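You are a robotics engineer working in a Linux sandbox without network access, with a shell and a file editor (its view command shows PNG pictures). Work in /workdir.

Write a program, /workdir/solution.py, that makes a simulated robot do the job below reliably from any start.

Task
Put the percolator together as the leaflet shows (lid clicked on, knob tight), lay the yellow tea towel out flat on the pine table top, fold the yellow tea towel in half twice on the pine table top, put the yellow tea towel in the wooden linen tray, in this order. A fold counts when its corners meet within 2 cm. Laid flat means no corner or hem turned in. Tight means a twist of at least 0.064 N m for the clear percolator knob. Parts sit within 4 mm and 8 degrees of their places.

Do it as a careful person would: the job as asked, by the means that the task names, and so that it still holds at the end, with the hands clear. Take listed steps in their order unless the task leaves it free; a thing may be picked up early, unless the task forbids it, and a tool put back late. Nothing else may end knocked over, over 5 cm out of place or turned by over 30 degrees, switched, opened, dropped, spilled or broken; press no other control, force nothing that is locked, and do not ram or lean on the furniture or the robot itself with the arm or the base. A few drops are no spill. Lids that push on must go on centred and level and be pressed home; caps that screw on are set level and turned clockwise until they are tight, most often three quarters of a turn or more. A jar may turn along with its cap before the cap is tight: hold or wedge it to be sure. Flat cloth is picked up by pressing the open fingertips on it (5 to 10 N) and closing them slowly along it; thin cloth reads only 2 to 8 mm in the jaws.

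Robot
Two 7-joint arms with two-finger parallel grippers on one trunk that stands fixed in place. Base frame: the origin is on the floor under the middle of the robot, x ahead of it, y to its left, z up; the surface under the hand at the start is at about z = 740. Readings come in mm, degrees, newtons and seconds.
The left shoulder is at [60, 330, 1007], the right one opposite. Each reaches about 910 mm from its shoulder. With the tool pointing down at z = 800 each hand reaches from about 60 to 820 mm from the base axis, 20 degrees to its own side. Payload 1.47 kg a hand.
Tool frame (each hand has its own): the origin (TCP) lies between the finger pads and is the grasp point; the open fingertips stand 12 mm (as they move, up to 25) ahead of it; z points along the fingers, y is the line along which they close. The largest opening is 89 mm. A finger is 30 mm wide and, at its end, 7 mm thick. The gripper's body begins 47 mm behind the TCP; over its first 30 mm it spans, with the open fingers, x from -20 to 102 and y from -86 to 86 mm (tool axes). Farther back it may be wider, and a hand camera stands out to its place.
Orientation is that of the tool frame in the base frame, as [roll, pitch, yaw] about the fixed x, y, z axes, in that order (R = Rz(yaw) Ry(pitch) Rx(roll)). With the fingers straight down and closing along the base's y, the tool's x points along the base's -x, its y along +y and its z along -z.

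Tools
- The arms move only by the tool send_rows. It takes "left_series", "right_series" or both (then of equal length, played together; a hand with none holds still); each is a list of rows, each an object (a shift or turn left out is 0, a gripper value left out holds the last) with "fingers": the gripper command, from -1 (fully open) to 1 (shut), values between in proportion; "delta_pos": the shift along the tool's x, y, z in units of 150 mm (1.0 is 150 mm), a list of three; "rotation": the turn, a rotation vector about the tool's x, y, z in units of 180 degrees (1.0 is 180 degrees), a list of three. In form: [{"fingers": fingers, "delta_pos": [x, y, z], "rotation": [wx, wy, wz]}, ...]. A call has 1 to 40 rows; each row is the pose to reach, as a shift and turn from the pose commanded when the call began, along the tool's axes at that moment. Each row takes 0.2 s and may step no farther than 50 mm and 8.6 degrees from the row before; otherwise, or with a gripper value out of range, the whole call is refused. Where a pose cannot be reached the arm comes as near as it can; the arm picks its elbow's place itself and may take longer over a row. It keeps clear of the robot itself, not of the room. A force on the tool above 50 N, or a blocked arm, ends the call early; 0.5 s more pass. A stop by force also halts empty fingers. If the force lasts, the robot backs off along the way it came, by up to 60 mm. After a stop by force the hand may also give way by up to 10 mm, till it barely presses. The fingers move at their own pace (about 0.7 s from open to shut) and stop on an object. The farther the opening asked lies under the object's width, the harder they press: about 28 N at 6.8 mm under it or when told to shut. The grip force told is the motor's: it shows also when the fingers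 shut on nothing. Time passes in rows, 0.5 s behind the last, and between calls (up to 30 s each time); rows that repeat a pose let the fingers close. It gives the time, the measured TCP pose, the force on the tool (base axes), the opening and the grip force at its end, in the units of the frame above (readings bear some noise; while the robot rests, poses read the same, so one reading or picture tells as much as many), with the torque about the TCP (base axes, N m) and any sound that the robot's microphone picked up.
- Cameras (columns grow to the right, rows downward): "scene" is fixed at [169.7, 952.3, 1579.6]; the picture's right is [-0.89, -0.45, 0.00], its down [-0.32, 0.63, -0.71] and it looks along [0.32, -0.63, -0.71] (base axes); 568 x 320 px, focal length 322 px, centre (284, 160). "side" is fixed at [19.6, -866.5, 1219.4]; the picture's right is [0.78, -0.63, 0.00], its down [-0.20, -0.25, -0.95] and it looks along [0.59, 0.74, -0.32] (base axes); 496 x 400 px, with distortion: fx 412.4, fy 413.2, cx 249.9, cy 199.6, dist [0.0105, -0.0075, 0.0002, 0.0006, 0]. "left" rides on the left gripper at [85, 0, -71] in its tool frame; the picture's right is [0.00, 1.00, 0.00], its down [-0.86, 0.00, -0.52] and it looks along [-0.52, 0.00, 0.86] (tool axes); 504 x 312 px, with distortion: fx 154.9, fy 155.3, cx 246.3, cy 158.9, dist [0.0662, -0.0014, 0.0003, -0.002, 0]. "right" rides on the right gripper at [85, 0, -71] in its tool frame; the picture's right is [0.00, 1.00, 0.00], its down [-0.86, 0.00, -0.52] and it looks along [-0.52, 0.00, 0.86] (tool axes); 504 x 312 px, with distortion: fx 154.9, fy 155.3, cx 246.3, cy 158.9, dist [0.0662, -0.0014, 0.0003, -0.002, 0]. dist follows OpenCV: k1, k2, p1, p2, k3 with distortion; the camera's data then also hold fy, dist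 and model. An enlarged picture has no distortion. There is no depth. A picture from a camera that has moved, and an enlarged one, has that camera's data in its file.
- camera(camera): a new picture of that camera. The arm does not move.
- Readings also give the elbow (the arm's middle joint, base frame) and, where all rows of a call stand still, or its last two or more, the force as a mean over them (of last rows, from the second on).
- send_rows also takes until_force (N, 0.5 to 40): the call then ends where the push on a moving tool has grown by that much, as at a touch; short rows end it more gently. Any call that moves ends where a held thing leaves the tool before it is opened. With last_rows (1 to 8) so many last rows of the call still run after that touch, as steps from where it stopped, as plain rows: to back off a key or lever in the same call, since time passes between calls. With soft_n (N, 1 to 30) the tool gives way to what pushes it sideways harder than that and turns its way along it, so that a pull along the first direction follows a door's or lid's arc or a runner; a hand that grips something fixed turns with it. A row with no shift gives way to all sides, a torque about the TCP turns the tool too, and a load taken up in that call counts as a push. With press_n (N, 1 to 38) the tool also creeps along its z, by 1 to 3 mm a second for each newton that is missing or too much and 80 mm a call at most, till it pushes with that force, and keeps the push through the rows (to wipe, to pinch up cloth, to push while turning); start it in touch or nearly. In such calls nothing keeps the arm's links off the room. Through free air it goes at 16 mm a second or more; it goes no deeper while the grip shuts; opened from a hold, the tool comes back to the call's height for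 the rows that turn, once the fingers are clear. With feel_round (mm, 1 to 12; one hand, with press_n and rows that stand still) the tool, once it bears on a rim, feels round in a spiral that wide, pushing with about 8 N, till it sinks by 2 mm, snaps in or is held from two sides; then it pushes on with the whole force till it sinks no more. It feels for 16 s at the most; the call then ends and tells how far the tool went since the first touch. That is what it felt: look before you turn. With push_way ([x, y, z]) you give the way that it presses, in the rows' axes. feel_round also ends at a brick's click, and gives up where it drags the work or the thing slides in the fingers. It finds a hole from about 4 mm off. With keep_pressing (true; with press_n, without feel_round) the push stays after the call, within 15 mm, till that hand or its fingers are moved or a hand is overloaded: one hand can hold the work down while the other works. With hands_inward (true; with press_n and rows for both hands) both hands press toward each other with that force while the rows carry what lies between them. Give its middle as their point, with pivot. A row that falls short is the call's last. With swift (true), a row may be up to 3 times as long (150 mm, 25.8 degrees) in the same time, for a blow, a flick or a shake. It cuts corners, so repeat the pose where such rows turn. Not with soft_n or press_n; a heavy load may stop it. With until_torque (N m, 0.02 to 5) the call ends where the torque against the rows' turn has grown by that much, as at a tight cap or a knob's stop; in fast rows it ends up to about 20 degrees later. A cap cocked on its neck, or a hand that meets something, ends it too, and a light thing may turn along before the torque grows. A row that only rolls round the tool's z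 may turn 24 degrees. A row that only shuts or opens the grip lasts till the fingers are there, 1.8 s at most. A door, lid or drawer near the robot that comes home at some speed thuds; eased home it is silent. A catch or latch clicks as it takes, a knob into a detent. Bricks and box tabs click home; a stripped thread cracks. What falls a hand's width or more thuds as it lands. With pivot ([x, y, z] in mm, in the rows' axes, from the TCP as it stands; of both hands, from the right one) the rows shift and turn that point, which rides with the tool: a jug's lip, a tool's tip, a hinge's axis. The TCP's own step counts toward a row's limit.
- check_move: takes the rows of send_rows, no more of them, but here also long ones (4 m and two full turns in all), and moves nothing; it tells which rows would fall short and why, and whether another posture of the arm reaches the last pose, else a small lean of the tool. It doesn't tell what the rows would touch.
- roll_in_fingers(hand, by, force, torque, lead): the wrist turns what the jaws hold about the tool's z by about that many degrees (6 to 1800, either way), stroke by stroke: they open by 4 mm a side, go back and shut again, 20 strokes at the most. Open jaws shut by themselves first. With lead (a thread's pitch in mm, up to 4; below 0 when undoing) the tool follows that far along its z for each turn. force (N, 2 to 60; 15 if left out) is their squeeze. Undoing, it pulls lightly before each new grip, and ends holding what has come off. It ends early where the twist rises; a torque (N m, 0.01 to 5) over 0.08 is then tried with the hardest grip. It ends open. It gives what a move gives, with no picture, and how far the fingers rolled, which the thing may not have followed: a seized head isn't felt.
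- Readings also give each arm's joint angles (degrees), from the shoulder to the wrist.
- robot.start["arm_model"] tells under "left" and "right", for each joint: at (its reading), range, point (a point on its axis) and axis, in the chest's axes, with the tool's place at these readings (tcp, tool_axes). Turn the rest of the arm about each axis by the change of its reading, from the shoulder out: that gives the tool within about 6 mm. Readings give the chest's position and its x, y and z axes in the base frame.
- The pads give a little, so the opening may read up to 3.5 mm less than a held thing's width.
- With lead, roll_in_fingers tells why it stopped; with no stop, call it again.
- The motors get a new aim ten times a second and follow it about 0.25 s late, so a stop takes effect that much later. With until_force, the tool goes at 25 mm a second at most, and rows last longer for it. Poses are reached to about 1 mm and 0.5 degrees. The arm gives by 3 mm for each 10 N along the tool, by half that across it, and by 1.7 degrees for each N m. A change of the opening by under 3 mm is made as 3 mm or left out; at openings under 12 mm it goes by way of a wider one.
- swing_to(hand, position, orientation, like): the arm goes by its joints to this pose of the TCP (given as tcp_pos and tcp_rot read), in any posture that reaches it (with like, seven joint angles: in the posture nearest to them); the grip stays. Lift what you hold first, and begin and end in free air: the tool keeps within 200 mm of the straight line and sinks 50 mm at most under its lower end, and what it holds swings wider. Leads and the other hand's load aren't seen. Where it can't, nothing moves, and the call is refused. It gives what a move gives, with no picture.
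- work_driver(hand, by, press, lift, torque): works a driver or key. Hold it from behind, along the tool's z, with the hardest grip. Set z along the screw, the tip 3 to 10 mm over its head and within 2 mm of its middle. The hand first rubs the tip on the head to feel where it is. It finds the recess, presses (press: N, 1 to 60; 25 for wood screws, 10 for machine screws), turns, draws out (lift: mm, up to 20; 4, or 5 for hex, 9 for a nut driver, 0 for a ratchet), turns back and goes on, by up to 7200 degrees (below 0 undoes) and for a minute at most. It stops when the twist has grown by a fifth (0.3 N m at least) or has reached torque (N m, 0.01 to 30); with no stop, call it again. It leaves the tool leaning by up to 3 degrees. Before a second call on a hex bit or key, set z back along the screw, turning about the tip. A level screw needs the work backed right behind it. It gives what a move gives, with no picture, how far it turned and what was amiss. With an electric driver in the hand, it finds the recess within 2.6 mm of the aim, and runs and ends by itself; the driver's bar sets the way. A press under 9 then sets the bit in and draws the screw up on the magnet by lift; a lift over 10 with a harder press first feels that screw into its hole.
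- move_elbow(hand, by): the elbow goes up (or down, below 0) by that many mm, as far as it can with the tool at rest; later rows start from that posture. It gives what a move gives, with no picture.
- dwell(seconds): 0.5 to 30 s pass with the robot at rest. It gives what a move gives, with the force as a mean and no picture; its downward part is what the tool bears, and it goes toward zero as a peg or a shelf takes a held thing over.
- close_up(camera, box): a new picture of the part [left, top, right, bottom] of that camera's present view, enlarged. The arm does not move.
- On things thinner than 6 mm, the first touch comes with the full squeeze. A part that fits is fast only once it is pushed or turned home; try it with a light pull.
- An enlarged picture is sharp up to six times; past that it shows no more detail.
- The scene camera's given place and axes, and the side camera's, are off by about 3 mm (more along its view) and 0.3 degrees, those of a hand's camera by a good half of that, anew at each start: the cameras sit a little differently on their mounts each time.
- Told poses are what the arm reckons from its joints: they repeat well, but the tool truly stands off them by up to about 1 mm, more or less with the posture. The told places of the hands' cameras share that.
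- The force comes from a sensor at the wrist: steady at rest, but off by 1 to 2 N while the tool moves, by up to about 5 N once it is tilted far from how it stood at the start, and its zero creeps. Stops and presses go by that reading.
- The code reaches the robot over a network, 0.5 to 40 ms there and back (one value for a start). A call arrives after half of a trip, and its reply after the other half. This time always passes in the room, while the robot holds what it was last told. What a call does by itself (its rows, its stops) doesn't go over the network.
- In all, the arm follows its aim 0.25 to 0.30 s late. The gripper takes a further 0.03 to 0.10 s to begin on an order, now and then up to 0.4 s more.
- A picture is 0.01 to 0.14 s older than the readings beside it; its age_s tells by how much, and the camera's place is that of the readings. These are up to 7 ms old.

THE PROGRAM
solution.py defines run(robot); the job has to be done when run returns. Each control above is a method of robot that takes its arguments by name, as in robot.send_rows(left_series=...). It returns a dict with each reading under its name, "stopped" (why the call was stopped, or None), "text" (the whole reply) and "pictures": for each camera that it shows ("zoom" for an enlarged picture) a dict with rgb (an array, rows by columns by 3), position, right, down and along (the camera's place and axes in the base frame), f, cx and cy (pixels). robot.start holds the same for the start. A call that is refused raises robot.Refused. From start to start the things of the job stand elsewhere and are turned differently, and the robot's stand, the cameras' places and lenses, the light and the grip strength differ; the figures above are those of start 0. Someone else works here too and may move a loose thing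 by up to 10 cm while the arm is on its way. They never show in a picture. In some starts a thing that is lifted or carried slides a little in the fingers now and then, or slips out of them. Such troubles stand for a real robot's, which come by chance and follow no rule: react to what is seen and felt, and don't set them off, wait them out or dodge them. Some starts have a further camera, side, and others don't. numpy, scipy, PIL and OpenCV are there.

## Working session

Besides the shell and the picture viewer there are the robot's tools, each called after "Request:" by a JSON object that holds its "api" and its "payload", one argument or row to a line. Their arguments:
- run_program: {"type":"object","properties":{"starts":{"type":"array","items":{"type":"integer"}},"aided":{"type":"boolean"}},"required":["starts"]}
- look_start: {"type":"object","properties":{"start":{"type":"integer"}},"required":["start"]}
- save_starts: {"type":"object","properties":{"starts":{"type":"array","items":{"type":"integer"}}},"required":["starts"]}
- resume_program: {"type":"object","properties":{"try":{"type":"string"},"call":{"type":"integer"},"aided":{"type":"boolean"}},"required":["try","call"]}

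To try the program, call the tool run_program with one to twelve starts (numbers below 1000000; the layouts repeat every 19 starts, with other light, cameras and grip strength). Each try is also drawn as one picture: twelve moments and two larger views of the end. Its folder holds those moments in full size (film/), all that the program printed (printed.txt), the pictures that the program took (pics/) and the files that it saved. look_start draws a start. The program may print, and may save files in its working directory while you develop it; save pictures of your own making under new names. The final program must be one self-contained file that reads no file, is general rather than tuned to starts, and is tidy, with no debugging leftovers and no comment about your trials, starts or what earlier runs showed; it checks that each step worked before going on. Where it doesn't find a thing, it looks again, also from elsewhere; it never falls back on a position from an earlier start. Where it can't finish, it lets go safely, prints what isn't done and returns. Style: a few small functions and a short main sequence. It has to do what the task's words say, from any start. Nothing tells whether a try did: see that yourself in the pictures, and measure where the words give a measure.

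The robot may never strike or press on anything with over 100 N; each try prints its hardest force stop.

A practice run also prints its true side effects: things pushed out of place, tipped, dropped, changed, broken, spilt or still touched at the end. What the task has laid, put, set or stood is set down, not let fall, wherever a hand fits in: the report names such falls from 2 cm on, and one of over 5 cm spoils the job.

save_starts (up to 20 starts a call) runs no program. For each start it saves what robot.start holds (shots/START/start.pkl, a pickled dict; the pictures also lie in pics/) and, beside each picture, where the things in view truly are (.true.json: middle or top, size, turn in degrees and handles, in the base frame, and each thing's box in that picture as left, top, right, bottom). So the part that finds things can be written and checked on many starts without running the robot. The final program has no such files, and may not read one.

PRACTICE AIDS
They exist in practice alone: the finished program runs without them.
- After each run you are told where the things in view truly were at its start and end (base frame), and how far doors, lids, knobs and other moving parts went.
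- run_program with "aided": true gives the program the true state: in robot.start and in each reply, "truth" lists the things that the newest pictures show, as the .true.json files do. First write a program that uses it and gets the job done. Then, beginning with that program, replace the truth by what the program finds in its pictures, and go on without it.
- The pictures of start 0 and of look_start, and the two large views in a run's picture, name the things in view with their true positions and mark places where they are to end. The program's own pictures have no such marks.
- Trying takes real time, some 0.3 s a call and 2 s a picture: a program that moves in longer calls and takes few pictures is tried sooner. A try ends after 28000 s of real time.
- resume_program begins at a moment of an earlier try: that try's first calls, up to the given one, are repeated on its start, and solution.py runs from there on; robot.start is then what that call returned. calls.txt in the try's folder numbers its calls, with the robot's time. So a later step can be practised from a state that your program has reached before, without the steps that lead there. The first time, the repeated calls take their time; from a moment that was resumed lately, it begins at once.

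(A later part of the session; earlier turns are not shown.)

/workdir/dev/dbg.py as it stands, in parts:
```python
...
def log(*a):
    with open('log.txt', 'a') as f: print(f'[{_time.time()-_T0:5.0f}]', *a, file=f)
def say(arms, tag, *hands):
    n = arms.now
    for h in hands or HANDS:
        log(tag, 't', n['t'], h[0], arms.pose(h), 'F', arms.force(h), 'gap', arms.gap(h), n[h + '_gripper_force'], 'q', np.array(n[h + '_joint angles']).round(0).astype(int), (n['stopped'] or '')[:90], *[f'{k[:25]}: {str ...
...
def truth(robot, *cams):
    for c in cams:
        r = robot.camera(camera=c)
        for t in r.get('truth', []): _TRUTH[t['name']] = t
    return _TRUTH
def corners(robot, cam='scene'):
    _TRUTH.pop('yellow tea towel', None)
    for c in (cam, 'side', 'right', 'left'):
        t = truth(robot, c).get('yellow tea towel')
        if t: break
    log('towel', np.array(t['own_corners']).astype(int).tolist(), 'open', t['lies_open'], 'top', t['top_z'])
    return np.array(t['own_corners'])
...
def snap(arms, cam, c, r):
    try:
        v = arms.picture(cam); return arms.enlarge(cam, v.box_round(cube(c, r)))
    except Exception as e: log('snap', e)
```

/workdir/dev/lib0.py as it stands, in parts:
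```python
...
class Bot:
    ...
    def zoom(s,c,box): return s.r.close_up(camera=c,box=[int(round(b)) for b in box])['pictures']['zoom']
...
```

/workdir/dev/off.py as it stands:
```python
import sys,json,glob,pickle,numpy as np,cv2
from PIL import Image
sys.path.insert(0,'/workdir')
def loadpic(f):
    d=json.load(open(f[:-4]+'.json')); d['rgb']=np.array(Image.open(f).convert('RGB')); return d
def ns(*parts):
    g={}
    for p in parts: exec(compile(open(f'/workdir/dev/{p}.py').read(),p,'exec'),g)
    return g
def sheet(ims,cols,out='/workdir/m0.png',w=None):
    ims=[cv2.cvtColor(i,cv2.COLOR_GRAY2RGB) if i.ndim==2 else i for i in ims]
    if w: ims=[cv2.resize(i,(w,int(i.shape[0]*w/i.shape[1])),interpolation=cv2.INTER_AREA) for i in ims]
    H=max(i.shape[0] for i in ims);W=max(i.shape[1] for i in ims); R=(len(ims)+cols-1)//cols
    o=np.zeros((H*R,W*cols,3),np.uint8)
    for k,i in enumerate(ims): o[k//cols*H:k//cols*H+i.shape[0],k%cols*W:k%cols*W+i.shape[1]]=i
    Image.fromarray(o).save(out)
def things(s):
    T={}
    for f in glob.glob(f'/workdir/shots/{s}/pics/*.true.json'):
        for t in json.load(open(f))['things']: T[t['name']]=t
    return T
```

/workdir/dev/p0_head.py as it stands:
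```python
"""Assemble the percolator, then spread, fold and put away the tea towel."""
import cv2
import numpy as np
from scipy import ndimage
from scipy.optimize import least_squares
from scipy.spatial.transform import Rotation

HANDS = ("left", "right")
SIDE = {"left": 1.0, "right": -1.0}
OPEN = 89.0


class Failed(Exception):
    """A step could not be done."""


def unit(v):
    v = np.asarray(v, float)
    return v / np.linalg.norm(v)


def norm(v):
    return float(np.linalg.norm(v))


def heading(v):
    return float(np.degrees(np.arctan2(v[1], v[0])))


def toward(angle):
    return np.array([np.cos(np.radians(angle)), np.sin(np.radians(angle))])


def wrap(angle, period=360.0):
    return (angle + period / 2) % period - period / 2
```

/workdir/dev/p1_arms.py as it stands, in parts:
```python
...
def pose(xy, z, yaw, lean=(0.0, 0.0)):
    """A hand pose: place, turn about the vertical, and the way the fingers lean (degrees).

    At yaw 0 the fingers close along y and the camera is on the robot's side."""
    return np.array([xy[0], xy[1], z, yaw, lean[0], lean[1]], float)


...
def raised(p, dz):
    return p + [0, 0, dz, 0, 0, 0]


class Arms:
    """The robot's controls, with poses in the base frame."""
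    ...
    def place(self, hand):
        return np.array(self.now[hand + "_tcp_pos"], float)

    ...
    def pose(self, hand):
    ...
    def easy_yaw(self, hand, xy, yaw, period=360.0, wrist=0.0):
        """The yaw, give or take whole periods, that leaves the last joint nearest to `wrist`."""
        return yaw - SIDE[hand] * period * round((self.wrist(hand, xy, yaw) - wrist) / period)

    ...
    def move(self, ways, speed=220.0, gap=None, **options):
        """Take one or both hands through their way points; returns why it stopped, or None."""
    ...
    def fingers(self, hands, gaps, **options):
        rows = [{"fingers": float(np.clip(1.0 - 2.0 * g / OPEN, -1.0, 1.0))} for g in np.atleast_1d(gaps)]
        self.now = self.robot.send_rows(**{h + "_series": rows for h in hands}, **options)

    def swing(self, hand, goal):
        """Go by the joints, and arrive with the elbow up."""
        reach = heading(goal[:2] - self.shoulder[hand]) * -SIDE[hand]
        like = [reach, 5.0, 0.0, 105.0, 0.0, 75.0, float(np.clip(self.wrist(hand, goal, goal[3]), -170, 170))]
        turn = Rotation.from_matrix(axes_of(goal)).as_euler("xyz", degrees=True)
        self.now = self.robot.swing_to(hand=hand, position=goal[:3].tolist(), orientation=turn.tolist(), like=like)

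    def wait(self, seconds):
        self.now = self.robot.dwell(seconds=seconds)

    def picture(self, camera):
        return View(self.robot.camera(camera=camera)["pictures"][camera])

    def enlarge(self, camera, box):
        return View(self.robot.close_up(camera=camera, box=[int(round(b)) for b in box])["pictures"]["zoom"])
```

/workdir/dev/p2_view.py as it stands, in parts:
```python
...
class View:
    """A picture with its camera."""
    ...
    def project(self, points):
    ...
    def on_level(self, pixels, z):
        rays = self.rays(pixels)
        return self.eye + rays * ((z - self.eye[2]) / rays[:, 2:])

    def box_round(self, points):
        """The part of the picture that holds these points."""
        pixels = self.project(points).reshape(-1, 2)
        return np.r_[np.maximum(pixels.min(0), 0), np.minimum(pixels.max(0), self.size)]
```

View /workdir/m0.png

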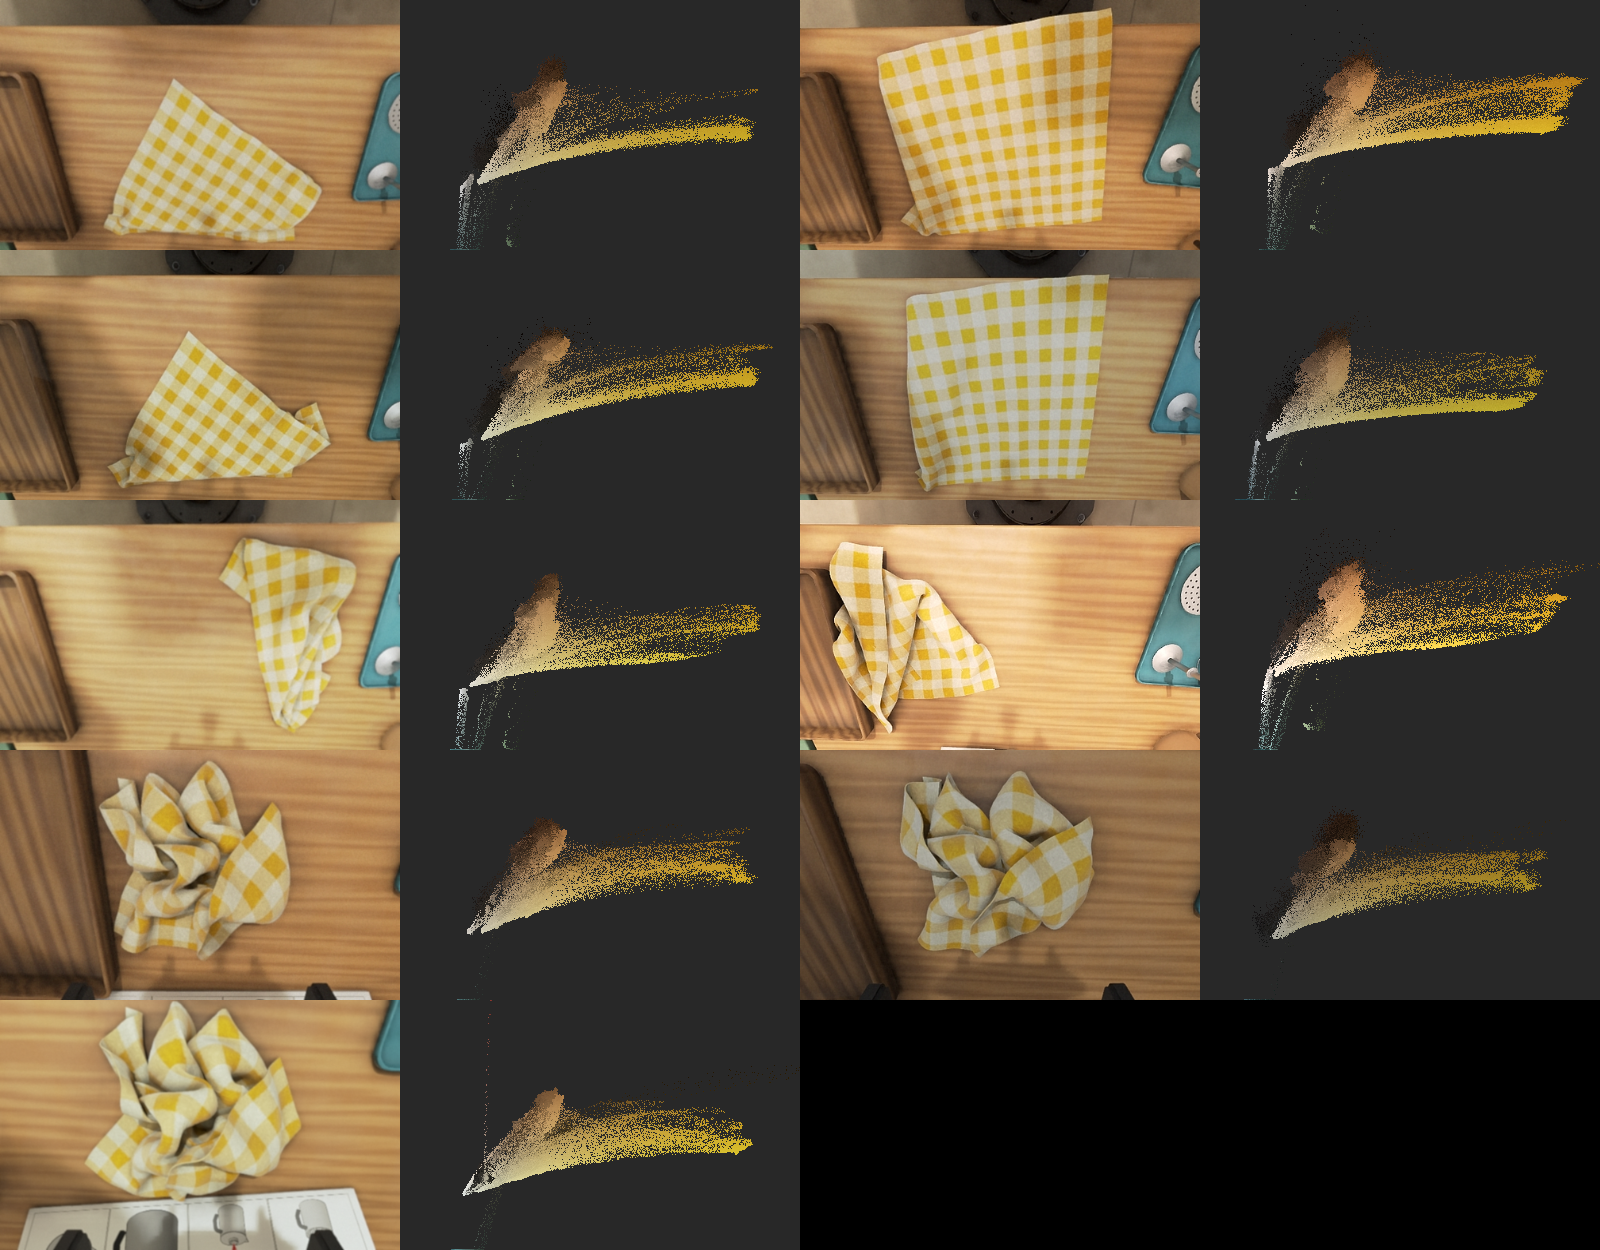

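```bash
cd /workdir; cat >> dev/p2_view.py <<'E'
def tints(rgb, blur=0.8):
    """Redness, yellowness and brightness, as logarithms: a change of light only shifts them."""
    light = np.log(cv2.GaussianBlur(rgb.astype(np.float32), (0, 0), blur) + 4.0)
    return light[..., 0] - light[..., 1], light[..., 1] - light[..., 2], light[..., 1]


def disc(radius):
    size = 2 * int(round(radius)) + 1
    return cv2.getStructuringElement(cv2.MORPH_ELLIPSE, (size, size))


def morph(mask, how, radius):
    return cv2.morphologyEx(mask.astype(np.uint8), how, disc(radius)) > 0


def largest(mask, weight=None):
    labels, count = ndimage.label(mask)
    if not count:
        return mask
    return labels == 1 + np.argmax(ndimage.sum(mask if weight is None else weight, labels, range(1, count + 1)))


class Plan:
    """What some views show of a level, drawn from above; rows run along x, columns along y."""

    def __init__(self, views, low, high, z, cell=1.0):
        self.low, self.cell = np.array(low, float), cell
        self.xy = np.stack(np.meshgrid(*[np.arange(a, b, cell) for a, b in zip(low, high)], indexing="ij"), -1)
        points = np.dstack([self.xy, np.full(self.xy.shape[:2], z)])
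        self.rgb = np.zeros(self.xy.shape[:2] + (3,), np.uint8)
        self.seen = np.zeros(self.xy.shape[:2], bool)
        for view in views:
            pixels = view.project(points).astype(np.float32)
            inside = ((pixels >= 0) & (pixels <= view.size - 1)).all(-1)
            self.rgb[inside] = cv2.remap(view.rgb, pixels, None, cv2.INTER_LINEAR)[inside]
            self.seen |= inside

    def outline(self, mask):
        """The mask's border, anticlockwise, a point for each millimetre."""
        loops, _ = cv2.findContours(mask.astype(np.uint8), cv2.RETR_EXTERNAL, cv2.CHAIN_APPROX_NONE)
        loop = max(loops, key=len)[:, 0, ::-1] * self.cell + self.low
        loop = ndimage.gaussian_filter1d(loop, 1.5, axis=0, mode="wrap")
        if cv2.contourArea(loop.astype(np.float32), oriented=True) < 0:
            loop = loop[::-1]
        run = np.r_[0, np.cumsum(np.linalg.norm(np.diff(loop, axis=0), axis=1))]
        return np.stack([np.interp(np.arange(0, run[-1]), run, c) for c in loop.T], -1)


E
cat > dev/p4_towel_see.py <<'E'
# ---------------------------------------------------------------- seeing the towel

def towel_mask(plan, allowed):
    """Where the plan shows the checked towel: near its yellow squares, and less red than the wood beside it."""
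    red, yellow, bright = tints(plan.rgb)
    usable = plan.seen & allowed
    woody = usable & (red > 0.1) & (yellow > 0.15) & (yellow < 0.8)
    if woody.sum() < 500:
        return np.zeros_like(usable)
    red0, yellow0, bright0 = (np.percentile(c[woody], q) for c, q in ((red, 70), (yellow, 50), (bright, 50)))
    squares = usable & (yellow > yellow0 + 0.38) & (red < red0 + 0.12) & (bright > bright0 - 0.9)
    squares = morph(squares, cv2.MORPH_OPEN, 2 / plan.cell)
    if not squares.any():
        return squares
    near = ndimage.distance_transform_edt(~squares) * plan.cell < 42
    mask = morph(squares, cv2.MORPH_CLOSE, 24 / plan.cell) | (near & (red < red0 - 0.17))
    for _ in range(3):
        wood = usable & ~morph(mask, cv2.MORPH_DILATE, 4 / plan.cell) & (np.abs(yellow - yellow0) < 0.25)
        wood = (wood & (np.abs(red - red0) < 0.2) & (bright > bright0 - 0.8)).astype(np.float32)
        weight = cv2.GaussianBlur(wood, (0, 0), 9 / plan.cell) + 1e-3
        d_red, d_yellow, d_bright = (c - (cv2.GaussianBlur(c * wood, (0, 0), 9 / plan.cell) + 1e-3 * c0) / weight
                                     for c, c0 in ((red, red0), (yellow, yellow0), (bright, bright0)))
        score = -d_red + np.maximum(0.25 * d_yellow, -0.15 * d_yellow) + 0.15 * np.minimum(d_bright, 0.2)
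        mask = usable & near & ((score > 0.125) & (d_bright > -0.7) & (d_red > -0.6) | squares)
        mask = ndimage.binary_fill_holes(morph(mask, cv2.MORPH_CLOSE, 2 / plan.cell))
        mask = largest(morph(mask, cv2.MORPH_OPEN, 2 / plan.cell), squares)
    return mask


E
cat > /tmp/t.py <<'E'
import sys; sys.path.insert(0,'/workdir/dev')
from off import *
g=ns('p0_head','p1_arms','p2_view','p4_towel_see'); globals().update(g)
fs=[sorted(glob.glob(d+'/pics/*zoom.png'))[-1] for d in sorted(glob.glob('runs/005*'))]+[sorted(glob.glob(d+'/pics/*zoom.png'))[0] for d in sorted(glob.glob('runs/004*'))]
ims=[]
import time
for f in fs:
    v=View(loadpic(f)); c=v.on_level([v.size/2],741)[0]
    t=time.time()
    p=Plan([v],(180,c[1]-280),(640,c[1]+280),741)
    m=towel_mask(p,p.seen); o=p.outline(m); print(time.time()-t,m.sum(),cv2.minAreaRect(o.astype(np.float32)))
    im=p.rgb.copy(); q=((o-p.low)/p.cell).round().astype(int); im[q[:,0],q[:,1]]=(0,0,255); ims.append(im[::-1,::-1])
sheet(ims,3)
E
python3 /tmp/t.py
```

```text
0.16813993453979492 76695 ((554.0790405273438, 28.545013427734375), (361.9428405761719, 309.6467590332031), 57.05433654785156)
0.14319109916687012 103595 ((383.14434814453125, -95.76303100585938), (339.10577392578125, 354.2821044921875), 8.216781616210938)
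0.12856245040893555 58962 ((477.4721374511719, -52.60833740234375), (346.1219482421875, 296.73101806640625), 63.53157043457031)
0.117828369140625 105418 ((440.8556213378906, -110.62202453613281), (342.26422119140625, 352.5063171386719), 5.4382123947143555)
0.12206363677978516 3637 ((393.76348876953125, 123.05087280273438), (183.5424041748047, 37.69846725463867), 20.856731414794922)
0.12228870391845703 12543 ((377.41058349609375, -192.69570922851562), (169.67108154296875, 209.62986755371094), 86.3172607421875)
0.11475825309753418 30661 ((510.15008544921875, 67.00331115722656), (207.26864624023438, 219.2328643798828), 86.64796447753906)
0.11693000793457031 30786 ((448.5641784667969, -58.19183349609375), (208.54820251464844, 207.62718200683594), 0.5389612913131714)
0.11674213409423828 39831 ((513.8588256835938, -6.05657958984375), (223.98764038085938, 258.884765625), 71.5533676147461)
```

View /workdir/m0.png

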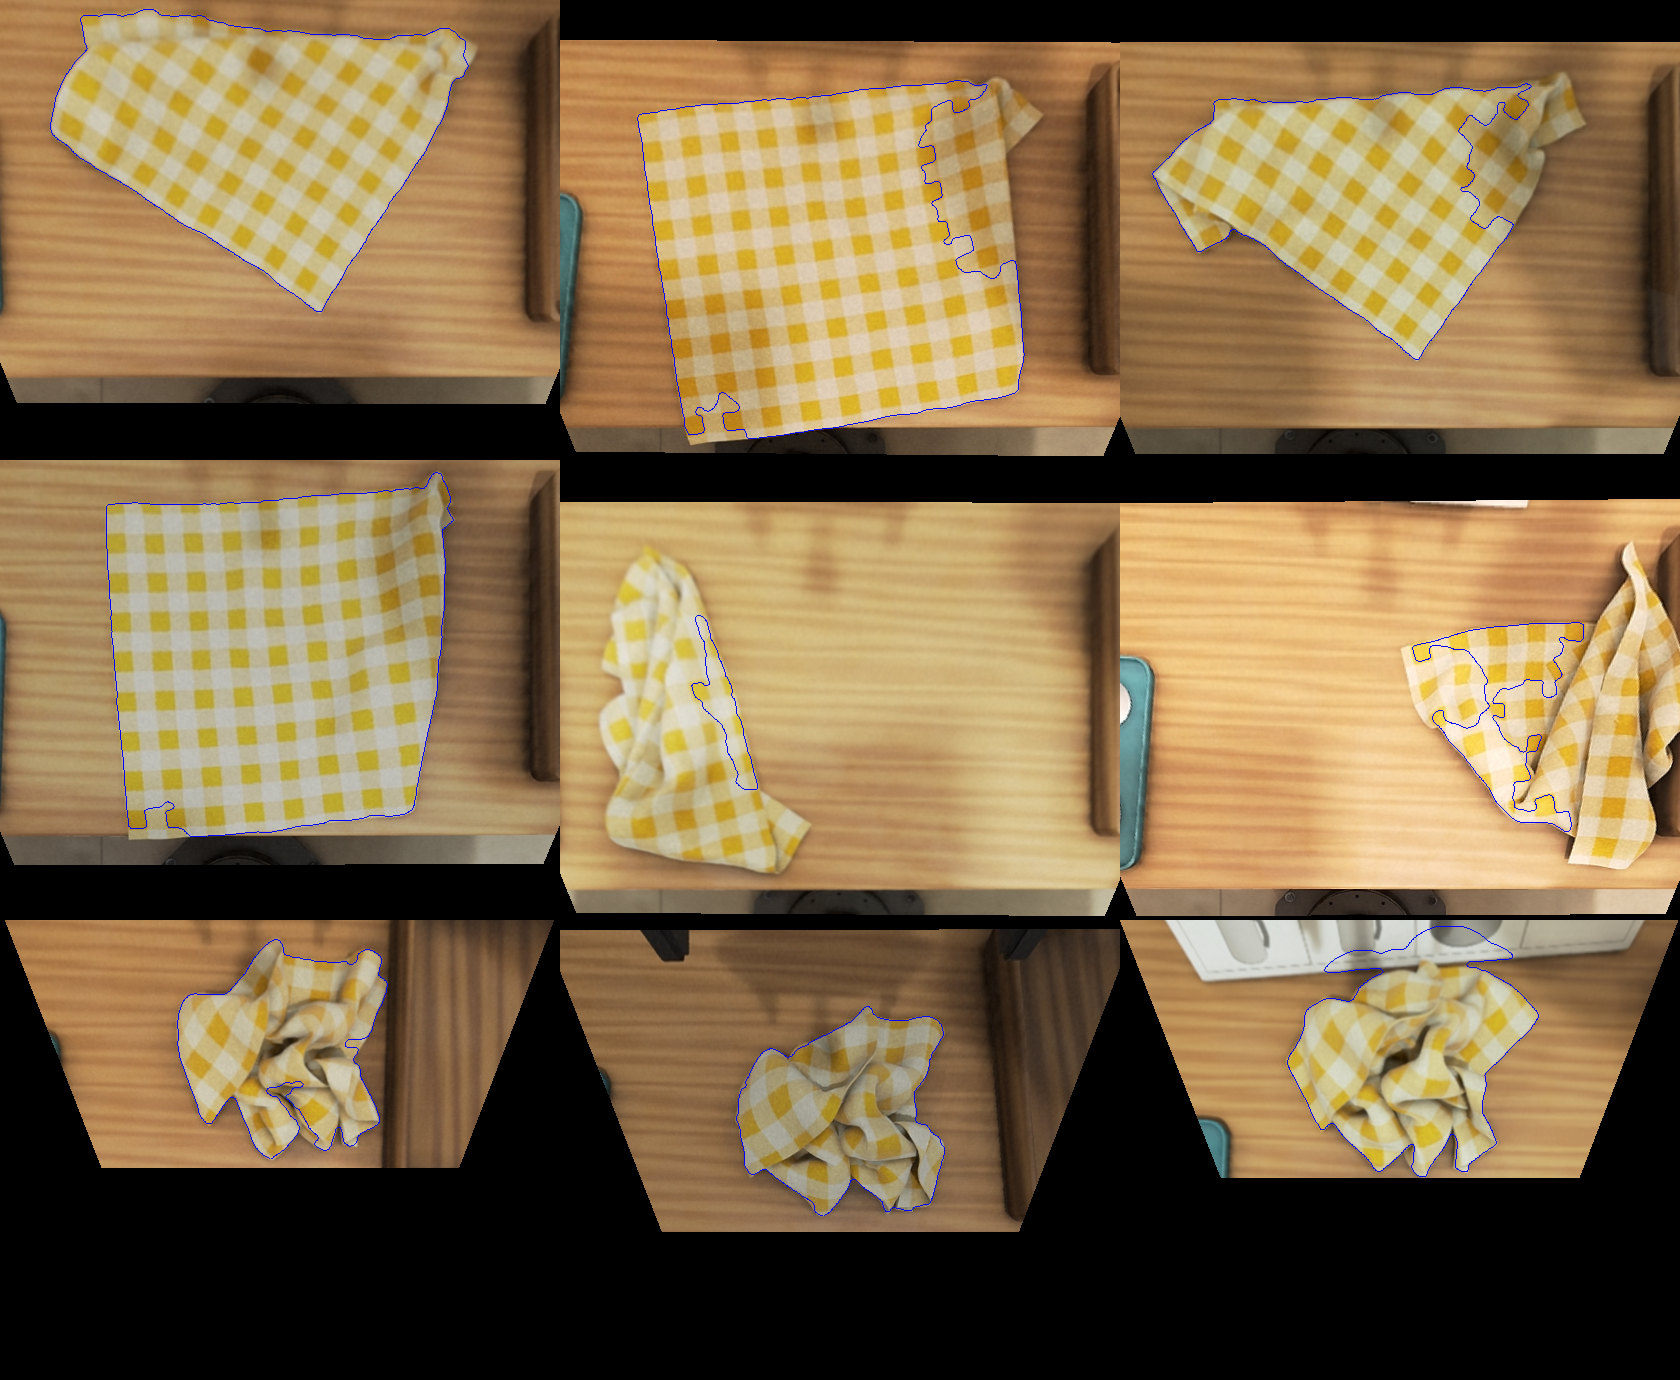

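```bash
cd /workdir; cat > dev/p4_towel_see.py <<'E'
# ---------------------------------------------------------------- seeing the towel

def local_mean(values, where, reach):
    """The mean of the values round each cell, over the marked cells alone."""
    where = where.astype(np.float32)
    total, weight = 1e-6 * np.median(values[where > 0]), 1e-6
    for width, share in ((reach, 1.0), (3 * reach, 0.01)):
        total = total + share * cv2.GaussianBlur(values * where, (0, 0), width)
        weight = weight + share * cv2.GaussianBlur(where, (0, 0), width)
    return total / weight


def towel_mask(plan, allowed):
    """Where the plan shows the towel.

    Its yellow and its white squares are plain to tell; the pale ones between are told from
    the wood by the squares and the wood next to them, so that shadows do no harm."""
    red, yellow, bright = tints(plan.rgb)
    usable = plan.seen & allowed
    woody = usable & (red > 0.12) & (yellow > 0.2) & (yellow < 0.8)
    if woody.sum() < 500:
        return np.zeros_like(usable)
    red0, yellow0, bright0 = (np.median(c[woody]) for c in (red, yellow, bright))
    gold = usable & (yellow > yellow0 + 0.33) & (red < red0 + 0.2) & (bright > bright0 - 0.8)
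    gold = morph(gold, cv2.MORPH_OPEN, 2 / plan.cell)
    if not gold.any():
        return gold
    near = ndimage.distance_transform_edt(~gold) * plan.cell < 36
    white = near & usable & (yellow < yellow0 - 0.18) & (red > -0.2) & (bright > local_mean(bright, gold, 12) - 0.1)
    core = morph(gold | morph(white, cv2.MORPH_OPEN, 2 / plan.cell), cv2.MORPH_CLOSE, 12 / plan.cell)
    like_wood = np.abs(yellow - yellow0) < 0.18
    pale = morph(core & like_wood, cv2.MORPH_ERODE, 2 / plan.cell)
    if not pale.any():
        return largest(core)
    tone = red - 0.3 * bright
    pale_tone = local_mean(tone, pale, 9 / plan.cell)
    band = usable & morph(core, cv2.MORPH_DILATE, 23 / plan.cell) & (red > -0.2)
    mask = morph(core, cv2.MORPH_DILATE, 8 / plan.cell)
    for _ in range(3):
        wood = woody & like_wood & (bright > bright0 - 0.7) & ~morph(mask, cv2.MORPH_DILATE, 4 / plan.cell)
        middle = (pale_tone + np.maximum(local_mean(tone, wood, 9 / plan.cell), pale_tone + 0.1)) / 2
        mask = gold | white | band & (tone < middle)
        mask = ndimage.binary_fill_holes(morph(mask, cv2.MORPH_CLOSE, 3 / plan.cell))
        mask = largest(morph(mask, cv2.MORPH_OPEN, 2 / plan.cell), gold)
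    return mask


E
python3 /tmp/t.py; python3 -c "
from PIL import Image
i=Image.open('/workdir/m0.png'); i.resize((i.width*3//4,i.height*3//4)).save('/workdir/m0.png')"
```

```text
0.24784636497497559 76590 ((553.9822998046875, 28.527145385742188), (361.08056640625, 308.67718505859375), 56.93843460083008)
0.23426365852355957 118944 ((379.1563415527344, -114.08575439453125), (339.46173095703125, 402.0075988769531), 5.660660266876221)
0.2337484359741211 68191 ((487.56048583984375, -67.58157348632812), (326.73468017578125, 354.412353515625), 55.523746490478516)
0.23282313346862793 107422 ((438.67047119140625, -109.49404907226562), (353.7568664550781, 349.04962158203125), 4.142880439758301)
0.23250865936279297 38916 ((366.5986328125, 177.90472412109375), (346.1671142578125, 185.63255310058594), 25.45355987548828)
0.23127079010009766 50547 ((368.64044189453125, -273.2909851074219), (293.72064208984375, 267.6231994628906), 24.847431182861328)
0.2253580093383789 31439 ((509.64813232421875, 66.88485717773438), (205.75387573242188, 219.54495239257812), 86.96076965332031)
0.22557950019836426 30690 ((448.2024230957031, -59.165000915527344), (207.8601531982422, 205.60145568847656), 0.6192169189453125)
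0.22578859329223633 44280 ((518.7036743164062, -8.367233276367188), (233.2174530029297, 269.7840270996094), 76.98200225830078)
```

View /workdir/m0.png

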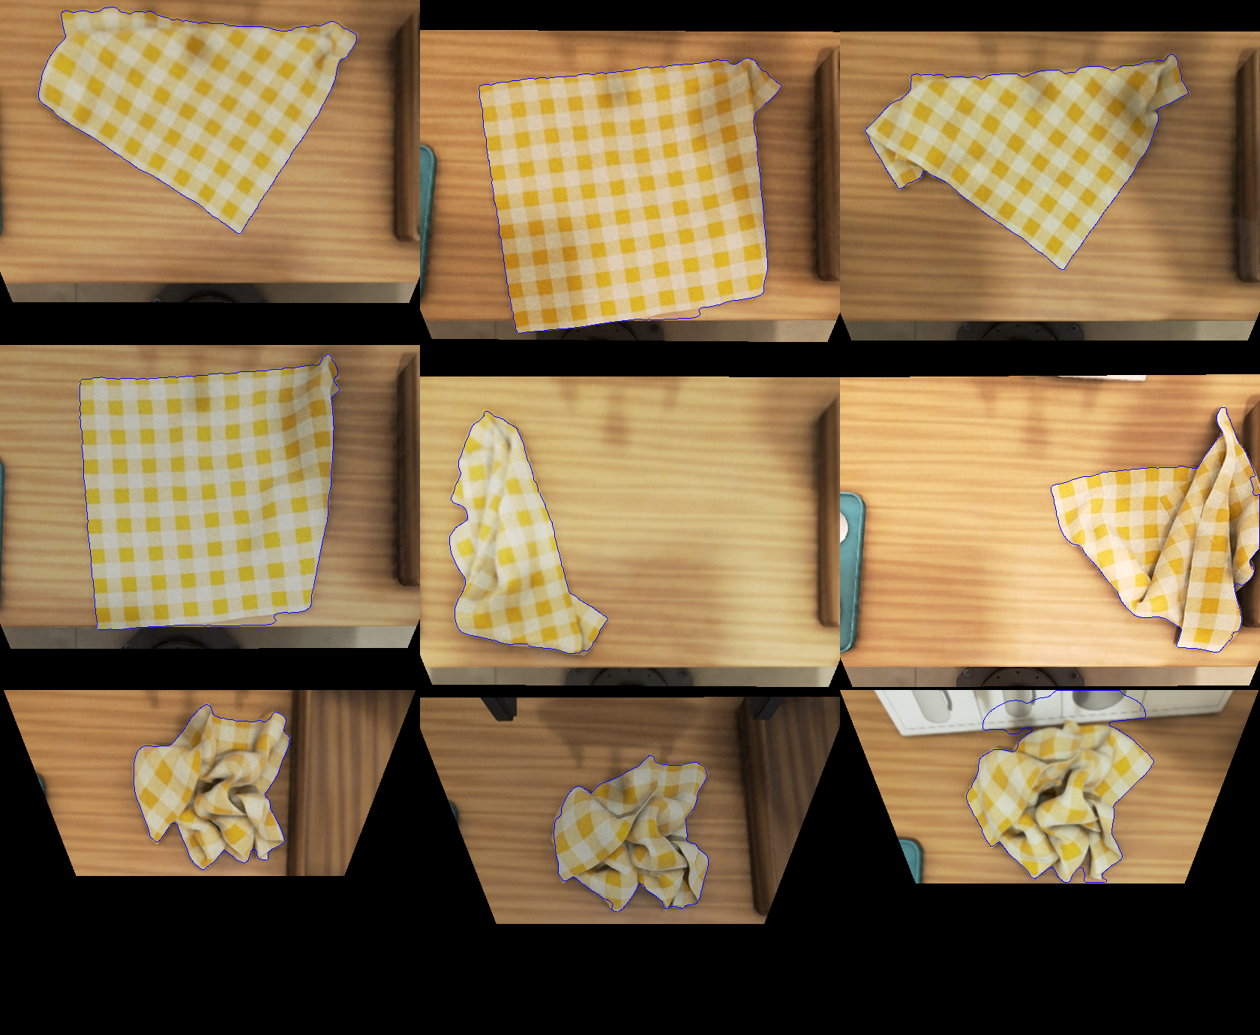

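```bash
cd /workdir
cat >> dev/p4_towel_see.py <<'E'
def tips_of(outline, arm=32):
    """The outline's pointed places, as (point, direction into the cloth, angle)."""
    back, ahead = np.roll(outline, arm, 0) - outline, np.roll(outline, -arm, 0) - outline
    angle = (np.degrees(np.arctan2(back[:, 1], back[:, 0]) - np.arctan2(ahead[:, 1], ahead[:, 0]))) % 360
    tips = []
    for i in np.flatnonzero((angle == ndimage.minimum_filter1d(angle, arm + 1, mode="wrap")) & (angle < 140)):
        sides = [outline[(i + way * np.arange(7, arm + 12)) % len(outline)] for way in (1, -1)]
        ways = [unit(s[len(s) // 2:].mean(0) - s[:len(s) // 2].mean(0)) for s in sides]
        point, opening = outline[i], (heading(ways[1]) - heading(ways[0])) % 360
        if 50 < opening < 130:
            run = np.linalg.solve(np.c_[ways[0], -ways[1]], sides[1].mean(0) - sides[0].mean(0))
            meeting = sides[0].mean(0) + run[0] * ways[0]
            point = meeting if norm(meeting - point) < 9 else point
        tips.append((point, toward(heading(ways[0]) + opening / 2), opening))
    return tips


E
cat > dev/tw.py <<'E'
TABLE = 740.0
LONG, SHORT = 420.0, 336.0
_N = [0]
def draw(plan, outline, tips, tag):
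    im = plan.rgb.copy()
    q = np.clip(((outline - plan.low) / plan.cell).round().astype(int), 0, np.array(im.shape[:2]) - 1); im[q[:, 0], q[:, 1]] = (0, 0, 255)
    for p, d, a in tips:
        u, v = [tuple(int(k) for k in ((w - plan.low) / plan.cell)[::-1]) for w in (p, p + 30 * d)]
        cv2.line(im, u, v, (255, 0, 0), 1)
    _N[0] += 1
    cv2.imwrite(f'p{_N[0]:02d}_{tag}.png', im[::-1, ::-1, ::-1])
def fingertip(gap):
    return 25.0 - 13.0 * ((gap - 10.0) / 79.0) ** 2
class Zone: pass
def outward(a, h, xy, angle):
    return unit(np.asarray(xy[:2]) - a.shoulder[h]) * angle
def park(a, h):
    a.move({h: pose((330, 400 * SIDE[h]), 1080, 45 * SIDE[h])}, gap=OPEN)
def look(a, h, z, centre=None, half=None, height=1090, tag='look'):
    centre = z.mid if centre is None else np.array(centre)
    half = z.half + 35 if half is None else np.array(half)
    xy = centre - [(height - 670) * 0.3 - 85, 0]
    yaw = a.easy_yaw(h, xy, 10 * SIDE[h], wrist=-120)
    a.move({h: [raised(a.pose(h), max(0, 900 - a.place(h)[2])), pose(xy, height, yaw)]}, gap=OPEN)
    v = a.picture(h); log('corners', np.array(truth_now(a, h)).astype(int).tolist())
    box = np.array([[centre[0] + i * half[0], centre[1] + j * half[1], TABLE] for i in (-1, 1) for j in (-1, 1)])
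    plan = Plan([v, a.enlarge(h, v.box_round(box))], centre - half, centre + half, TABLE + 1)
    mask = towel_mask(plan, (plan.xy[..., 0] < z.high[0] - 3) & (plan.xy[..., 0] > z.low[0] + 3))
    outline = plan.outline(mask); tips = tips_of(outline); draw(plan, outline, tips, tag)
    log(tag, 'area', round(mask.sum() / LONG / SHORT, 3), [(p.round().astype(int).tolist(), int(heading(d)), int(o)) for p, d, o in tips])
    return outline, tips
def truth_now(a, cam):
    for t in _LAST[0].get('truth', []):
        if t['name'] == 'yellow tea towel': return t['own_corners'] + [[t['lies_open'] * 100, t['top_z'], 0]]
    return []
_LAST = [{}]
def _picture(self, camera):
    _LAST[0] = self.robot.camera(camera=camera); return View(_LAST[0]['pictures'][camera])
Arms.picture = _picture
def pinch(a, spots, gap=50):
    """spots: hand -> (xy, yaw)"""
    touch = TABLE + fingertip(gap)
    a.move({h: [pose(xy, max(touch + 90, min(a.place(h)[2], 900)), yaw), pose(xy, touch + 20, yaw)] for h, (xy, yaw) in spots.items()}, gap=gap)
    a.move({h: pose(xy, touch + 3, yaw) for h, (xy, yaw) in spots.items()}, speed=60, until_force=7); say(a, 'touch', *spots)
    a.fingers(spots, [gap, gap, gap, 0, 0], press_n=7); say(a, 'shut', *spots)
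    a.move({h: raised(a.pose(h), 25) for h in spots}, speed=60, gap=0); say(a, 'lift', *spots)
def release(a, hands, gap=45):
    a.fingers(hands, gap)
    a.move({h: raised(a.pose(h), 110) for h in hands}, speed=120)
def trail(a, z, end):
    h = 'right'; x = z.mid[0]; top = (x, z.mid[1] + 170)
    yaw = a.easy_yaw(h, top, -45, wrist=-90)
    here = a.pose(h)
    a.move({h: [raised(here, 200), pose(top, 1310, yaw, outward(a, h, top, 55))]}); a.wait(1.0); say(a, 'hang', h); corners(a.robot)
    snap(a, 'side', (*top, 1030), 230)
    a.move({h: [pose((x, z.mid[1] + y), zz, yaw, outward(a, h, (x, z.mid[1] + y), l)) for y, zz, l in end]}, speed=130); say(a, 'trailed', h)
def stretch(a, z, most, height, yaws):
    def both(w): return {h: pose((z.mid[0] - 20, z.mid[1] + SIDE[h] * w / 2), height, yaws[h]) for h in HANDS}
    a.move({h: [raised(a.pose(h), max(0, 900 - a.place(h)[2])), both(270)[h]] for h in HANDS}, speed=160); say(a, 'up')
    stop = a.move(both(most), speed=25, until_force=2.5); say(a, 'taut'); corners(a.robot)
    snap(a, 'side', (z.mid[0], z.mid[1], height - 150), 260)
    return norm(a.place('left') - a.place('right'))
def lay(a, z, width, yaws, path):
    a.move({h: [pose((z.low[0] + x, z.mid[1] + SIDE[h] * width / 2), TABLE + zz, yaws[h]) for x, zz in path] for h in HANDS}, speed=130); say(a, 'laid')
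def clear_table(a, robot):
    T = {t['name']: t for t in robot.start['truth']}
    a.swing('left', pose((380, 330), 1080, 45)); a.swing('right', pose((380, -330), 1080, -45))
    T.update(truth(robot, 'right', 'left'))
    a.move({'right': pose((430, -50), 1100, -20)}); T.update(truth(robot, 'right'))
    y0 = T['pine table top']['top'][1]; x0 = T['pine table top']['top'][0] - 405
    D = T['draining tray']; ang = np.radians(D['yaw'] + 90)
    left = D['centre'][1] - 135 * np.cos(ang) - 105 * abs(np.sin(ang))
    L = T['linen box']; c = np.array(L['top'][:2]); ang = L['yaw'] + 90
    g = c + toward(ang - 90) * 109.5
    yaw = a.easy_yaw('right', g, ang, 180, wrist=0)
    a.move({'right': [pose(g, 900, yaw), pose(g, 785, yaw)]}, gap=45); a.fingers(['right'], 0)
    g2 = np.array([x0 + 190, left - 520 - 222])
    a.move({'right': pose(g2, 786, yaw - ang)}, speed=100); release(a, ['right'])
    F = T['percolator leaflet']; c = np.array(F['centre'][:2]); foot = c[0] - 96.5; ang = F['yaw'] + 90
    if foot - 210 * abs(np.sin(np.radians(ang))) < x0 + 395:
        goal = min(foot + 40, max(x0 + 400, foot + 3))
        def at(x, zz): return {h: pose((x, c[1] + 140 * SIDE[h]), zz, 20 * SIDE[h]) for h in HANDS}
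        x = foot - 140 * abs(np.sin(np.radians(ang))) - 30
        a.move(at(x, 920), gap=0); a.move(at(x, 772)); a.move(at(goal - 13, 772), speed=50); say(a, 'pushed'); a.move(at(goal - 30, 920))
        foot = goal; log(F, truth(robot, 'right')['percolator leaflet'])
    z = Zone(); z.low = np.array([x0, left - 520]); z.high = np.array([min(foot - 210 * abs(np.sin(np.radians(ang))) * (foot == c[0] - 96.5), x0 + 420), left]); z.mid = (z.low + z.high) / 2; z.half = (z.high - z.low) / 2
    log('zone', z.low, z.high); park(a, 'left')
    return z
def spot(a, h, tip, depth, wrist=-60):
    xy = tip[0] + depth * tip[1]
    return xy, a.easy_yaw(h, xy, heading(tip[1]) + 90, 180, wrist=wrist)
def spread(a, z, gap=50, depth=26):
    outline, tips = look(a, 'right', z, tag='heap')
    c = outline.mean(0); far = outline[np.argmax(np.linalg.norm(outline - c, axis=1))]
    pinch(a, {'right': spot(a, 'right', (far, unit(c - far)), 55)}, 70)
    trail(a, z, [(-130, 950, 20), (-200, 800, 0)]); release(a, ['right'], 70)
    outline, tips = look(a, 'right', z, tag='first')
    tip = max(tips, key=lambda t: t[0][1])
    pinch(a, {'right': spot(a, 'right', tip, depth)}, gap)
    trail(a, z, [(-220, 1040, 20)])
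    outline, tips = look(a, 'left', z, centre=z.mid + [0, 110], half=(150, 150), height=960, tag='second')
    tip = max(tips, key=lambda t: t[0][1])
    pinch(a, {'left': spot(a, 'left', tip, depth)}, gap)
    yaws = {h: a.easy_yaw(h, z.mid, 20 * SIDE[h], wrist=-120) for h in HANDS}
    w = stretch(a, z, 540, 1060, yaws); log('diagonal', w)
    lay(a, z, w - 15, yaws, [(20, 310), (60, 250), (330, 50), (345, 32)])
    release(a, ['left'])
    outline, tips = look(a, 'left', z, centre=z.mid + [0, 30], height=1050, tag='tips')
    near = [t for t in tips if abs(wrap(heading(t[1]))) < 35 and t[0][0] < z.low[0] + 230]
    tip = max(near, key=lambda t: t[0][1])
    pinch(a, {'left': spot(a, 'left', tip, depth, wrist=-90)}, gap)
    yaws = {'left': a.pose('left')[3] - wrap(heading(tip[1])), 'right': a.pose('right')[3]}
    w = stretch(a, z, 430, 1130, yaws); log('edge', w)
    yaws['left'] += 45; yaws['right'] = -45
    lay(a, z, w - 8, yaws, [(0, 380), (10, 320), (330, 50), (355, 30)])
    release(a, HANDS); park(a, 'left')
    return look(a, 'right', z, tag='laid')
E
cat > dev/e4.py <<'E'
def run(robot):
    a = Arms(robot); z = clear_table(a, robot)
    spread(a, z)
E
cat > mk.sh <<'E'
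#!/bin/bash
cd /workdir/dev; cat p0_head.py p1_arms.py p2_view.py p4_towel_see.py dbg.py "$@" > ../solution.py; cd ..; python3 -c "import solution"; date
E
chmod +x mk.sh; ./mk.sh tw.py e4.py
```

```text
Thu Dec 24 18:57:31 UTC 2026
```

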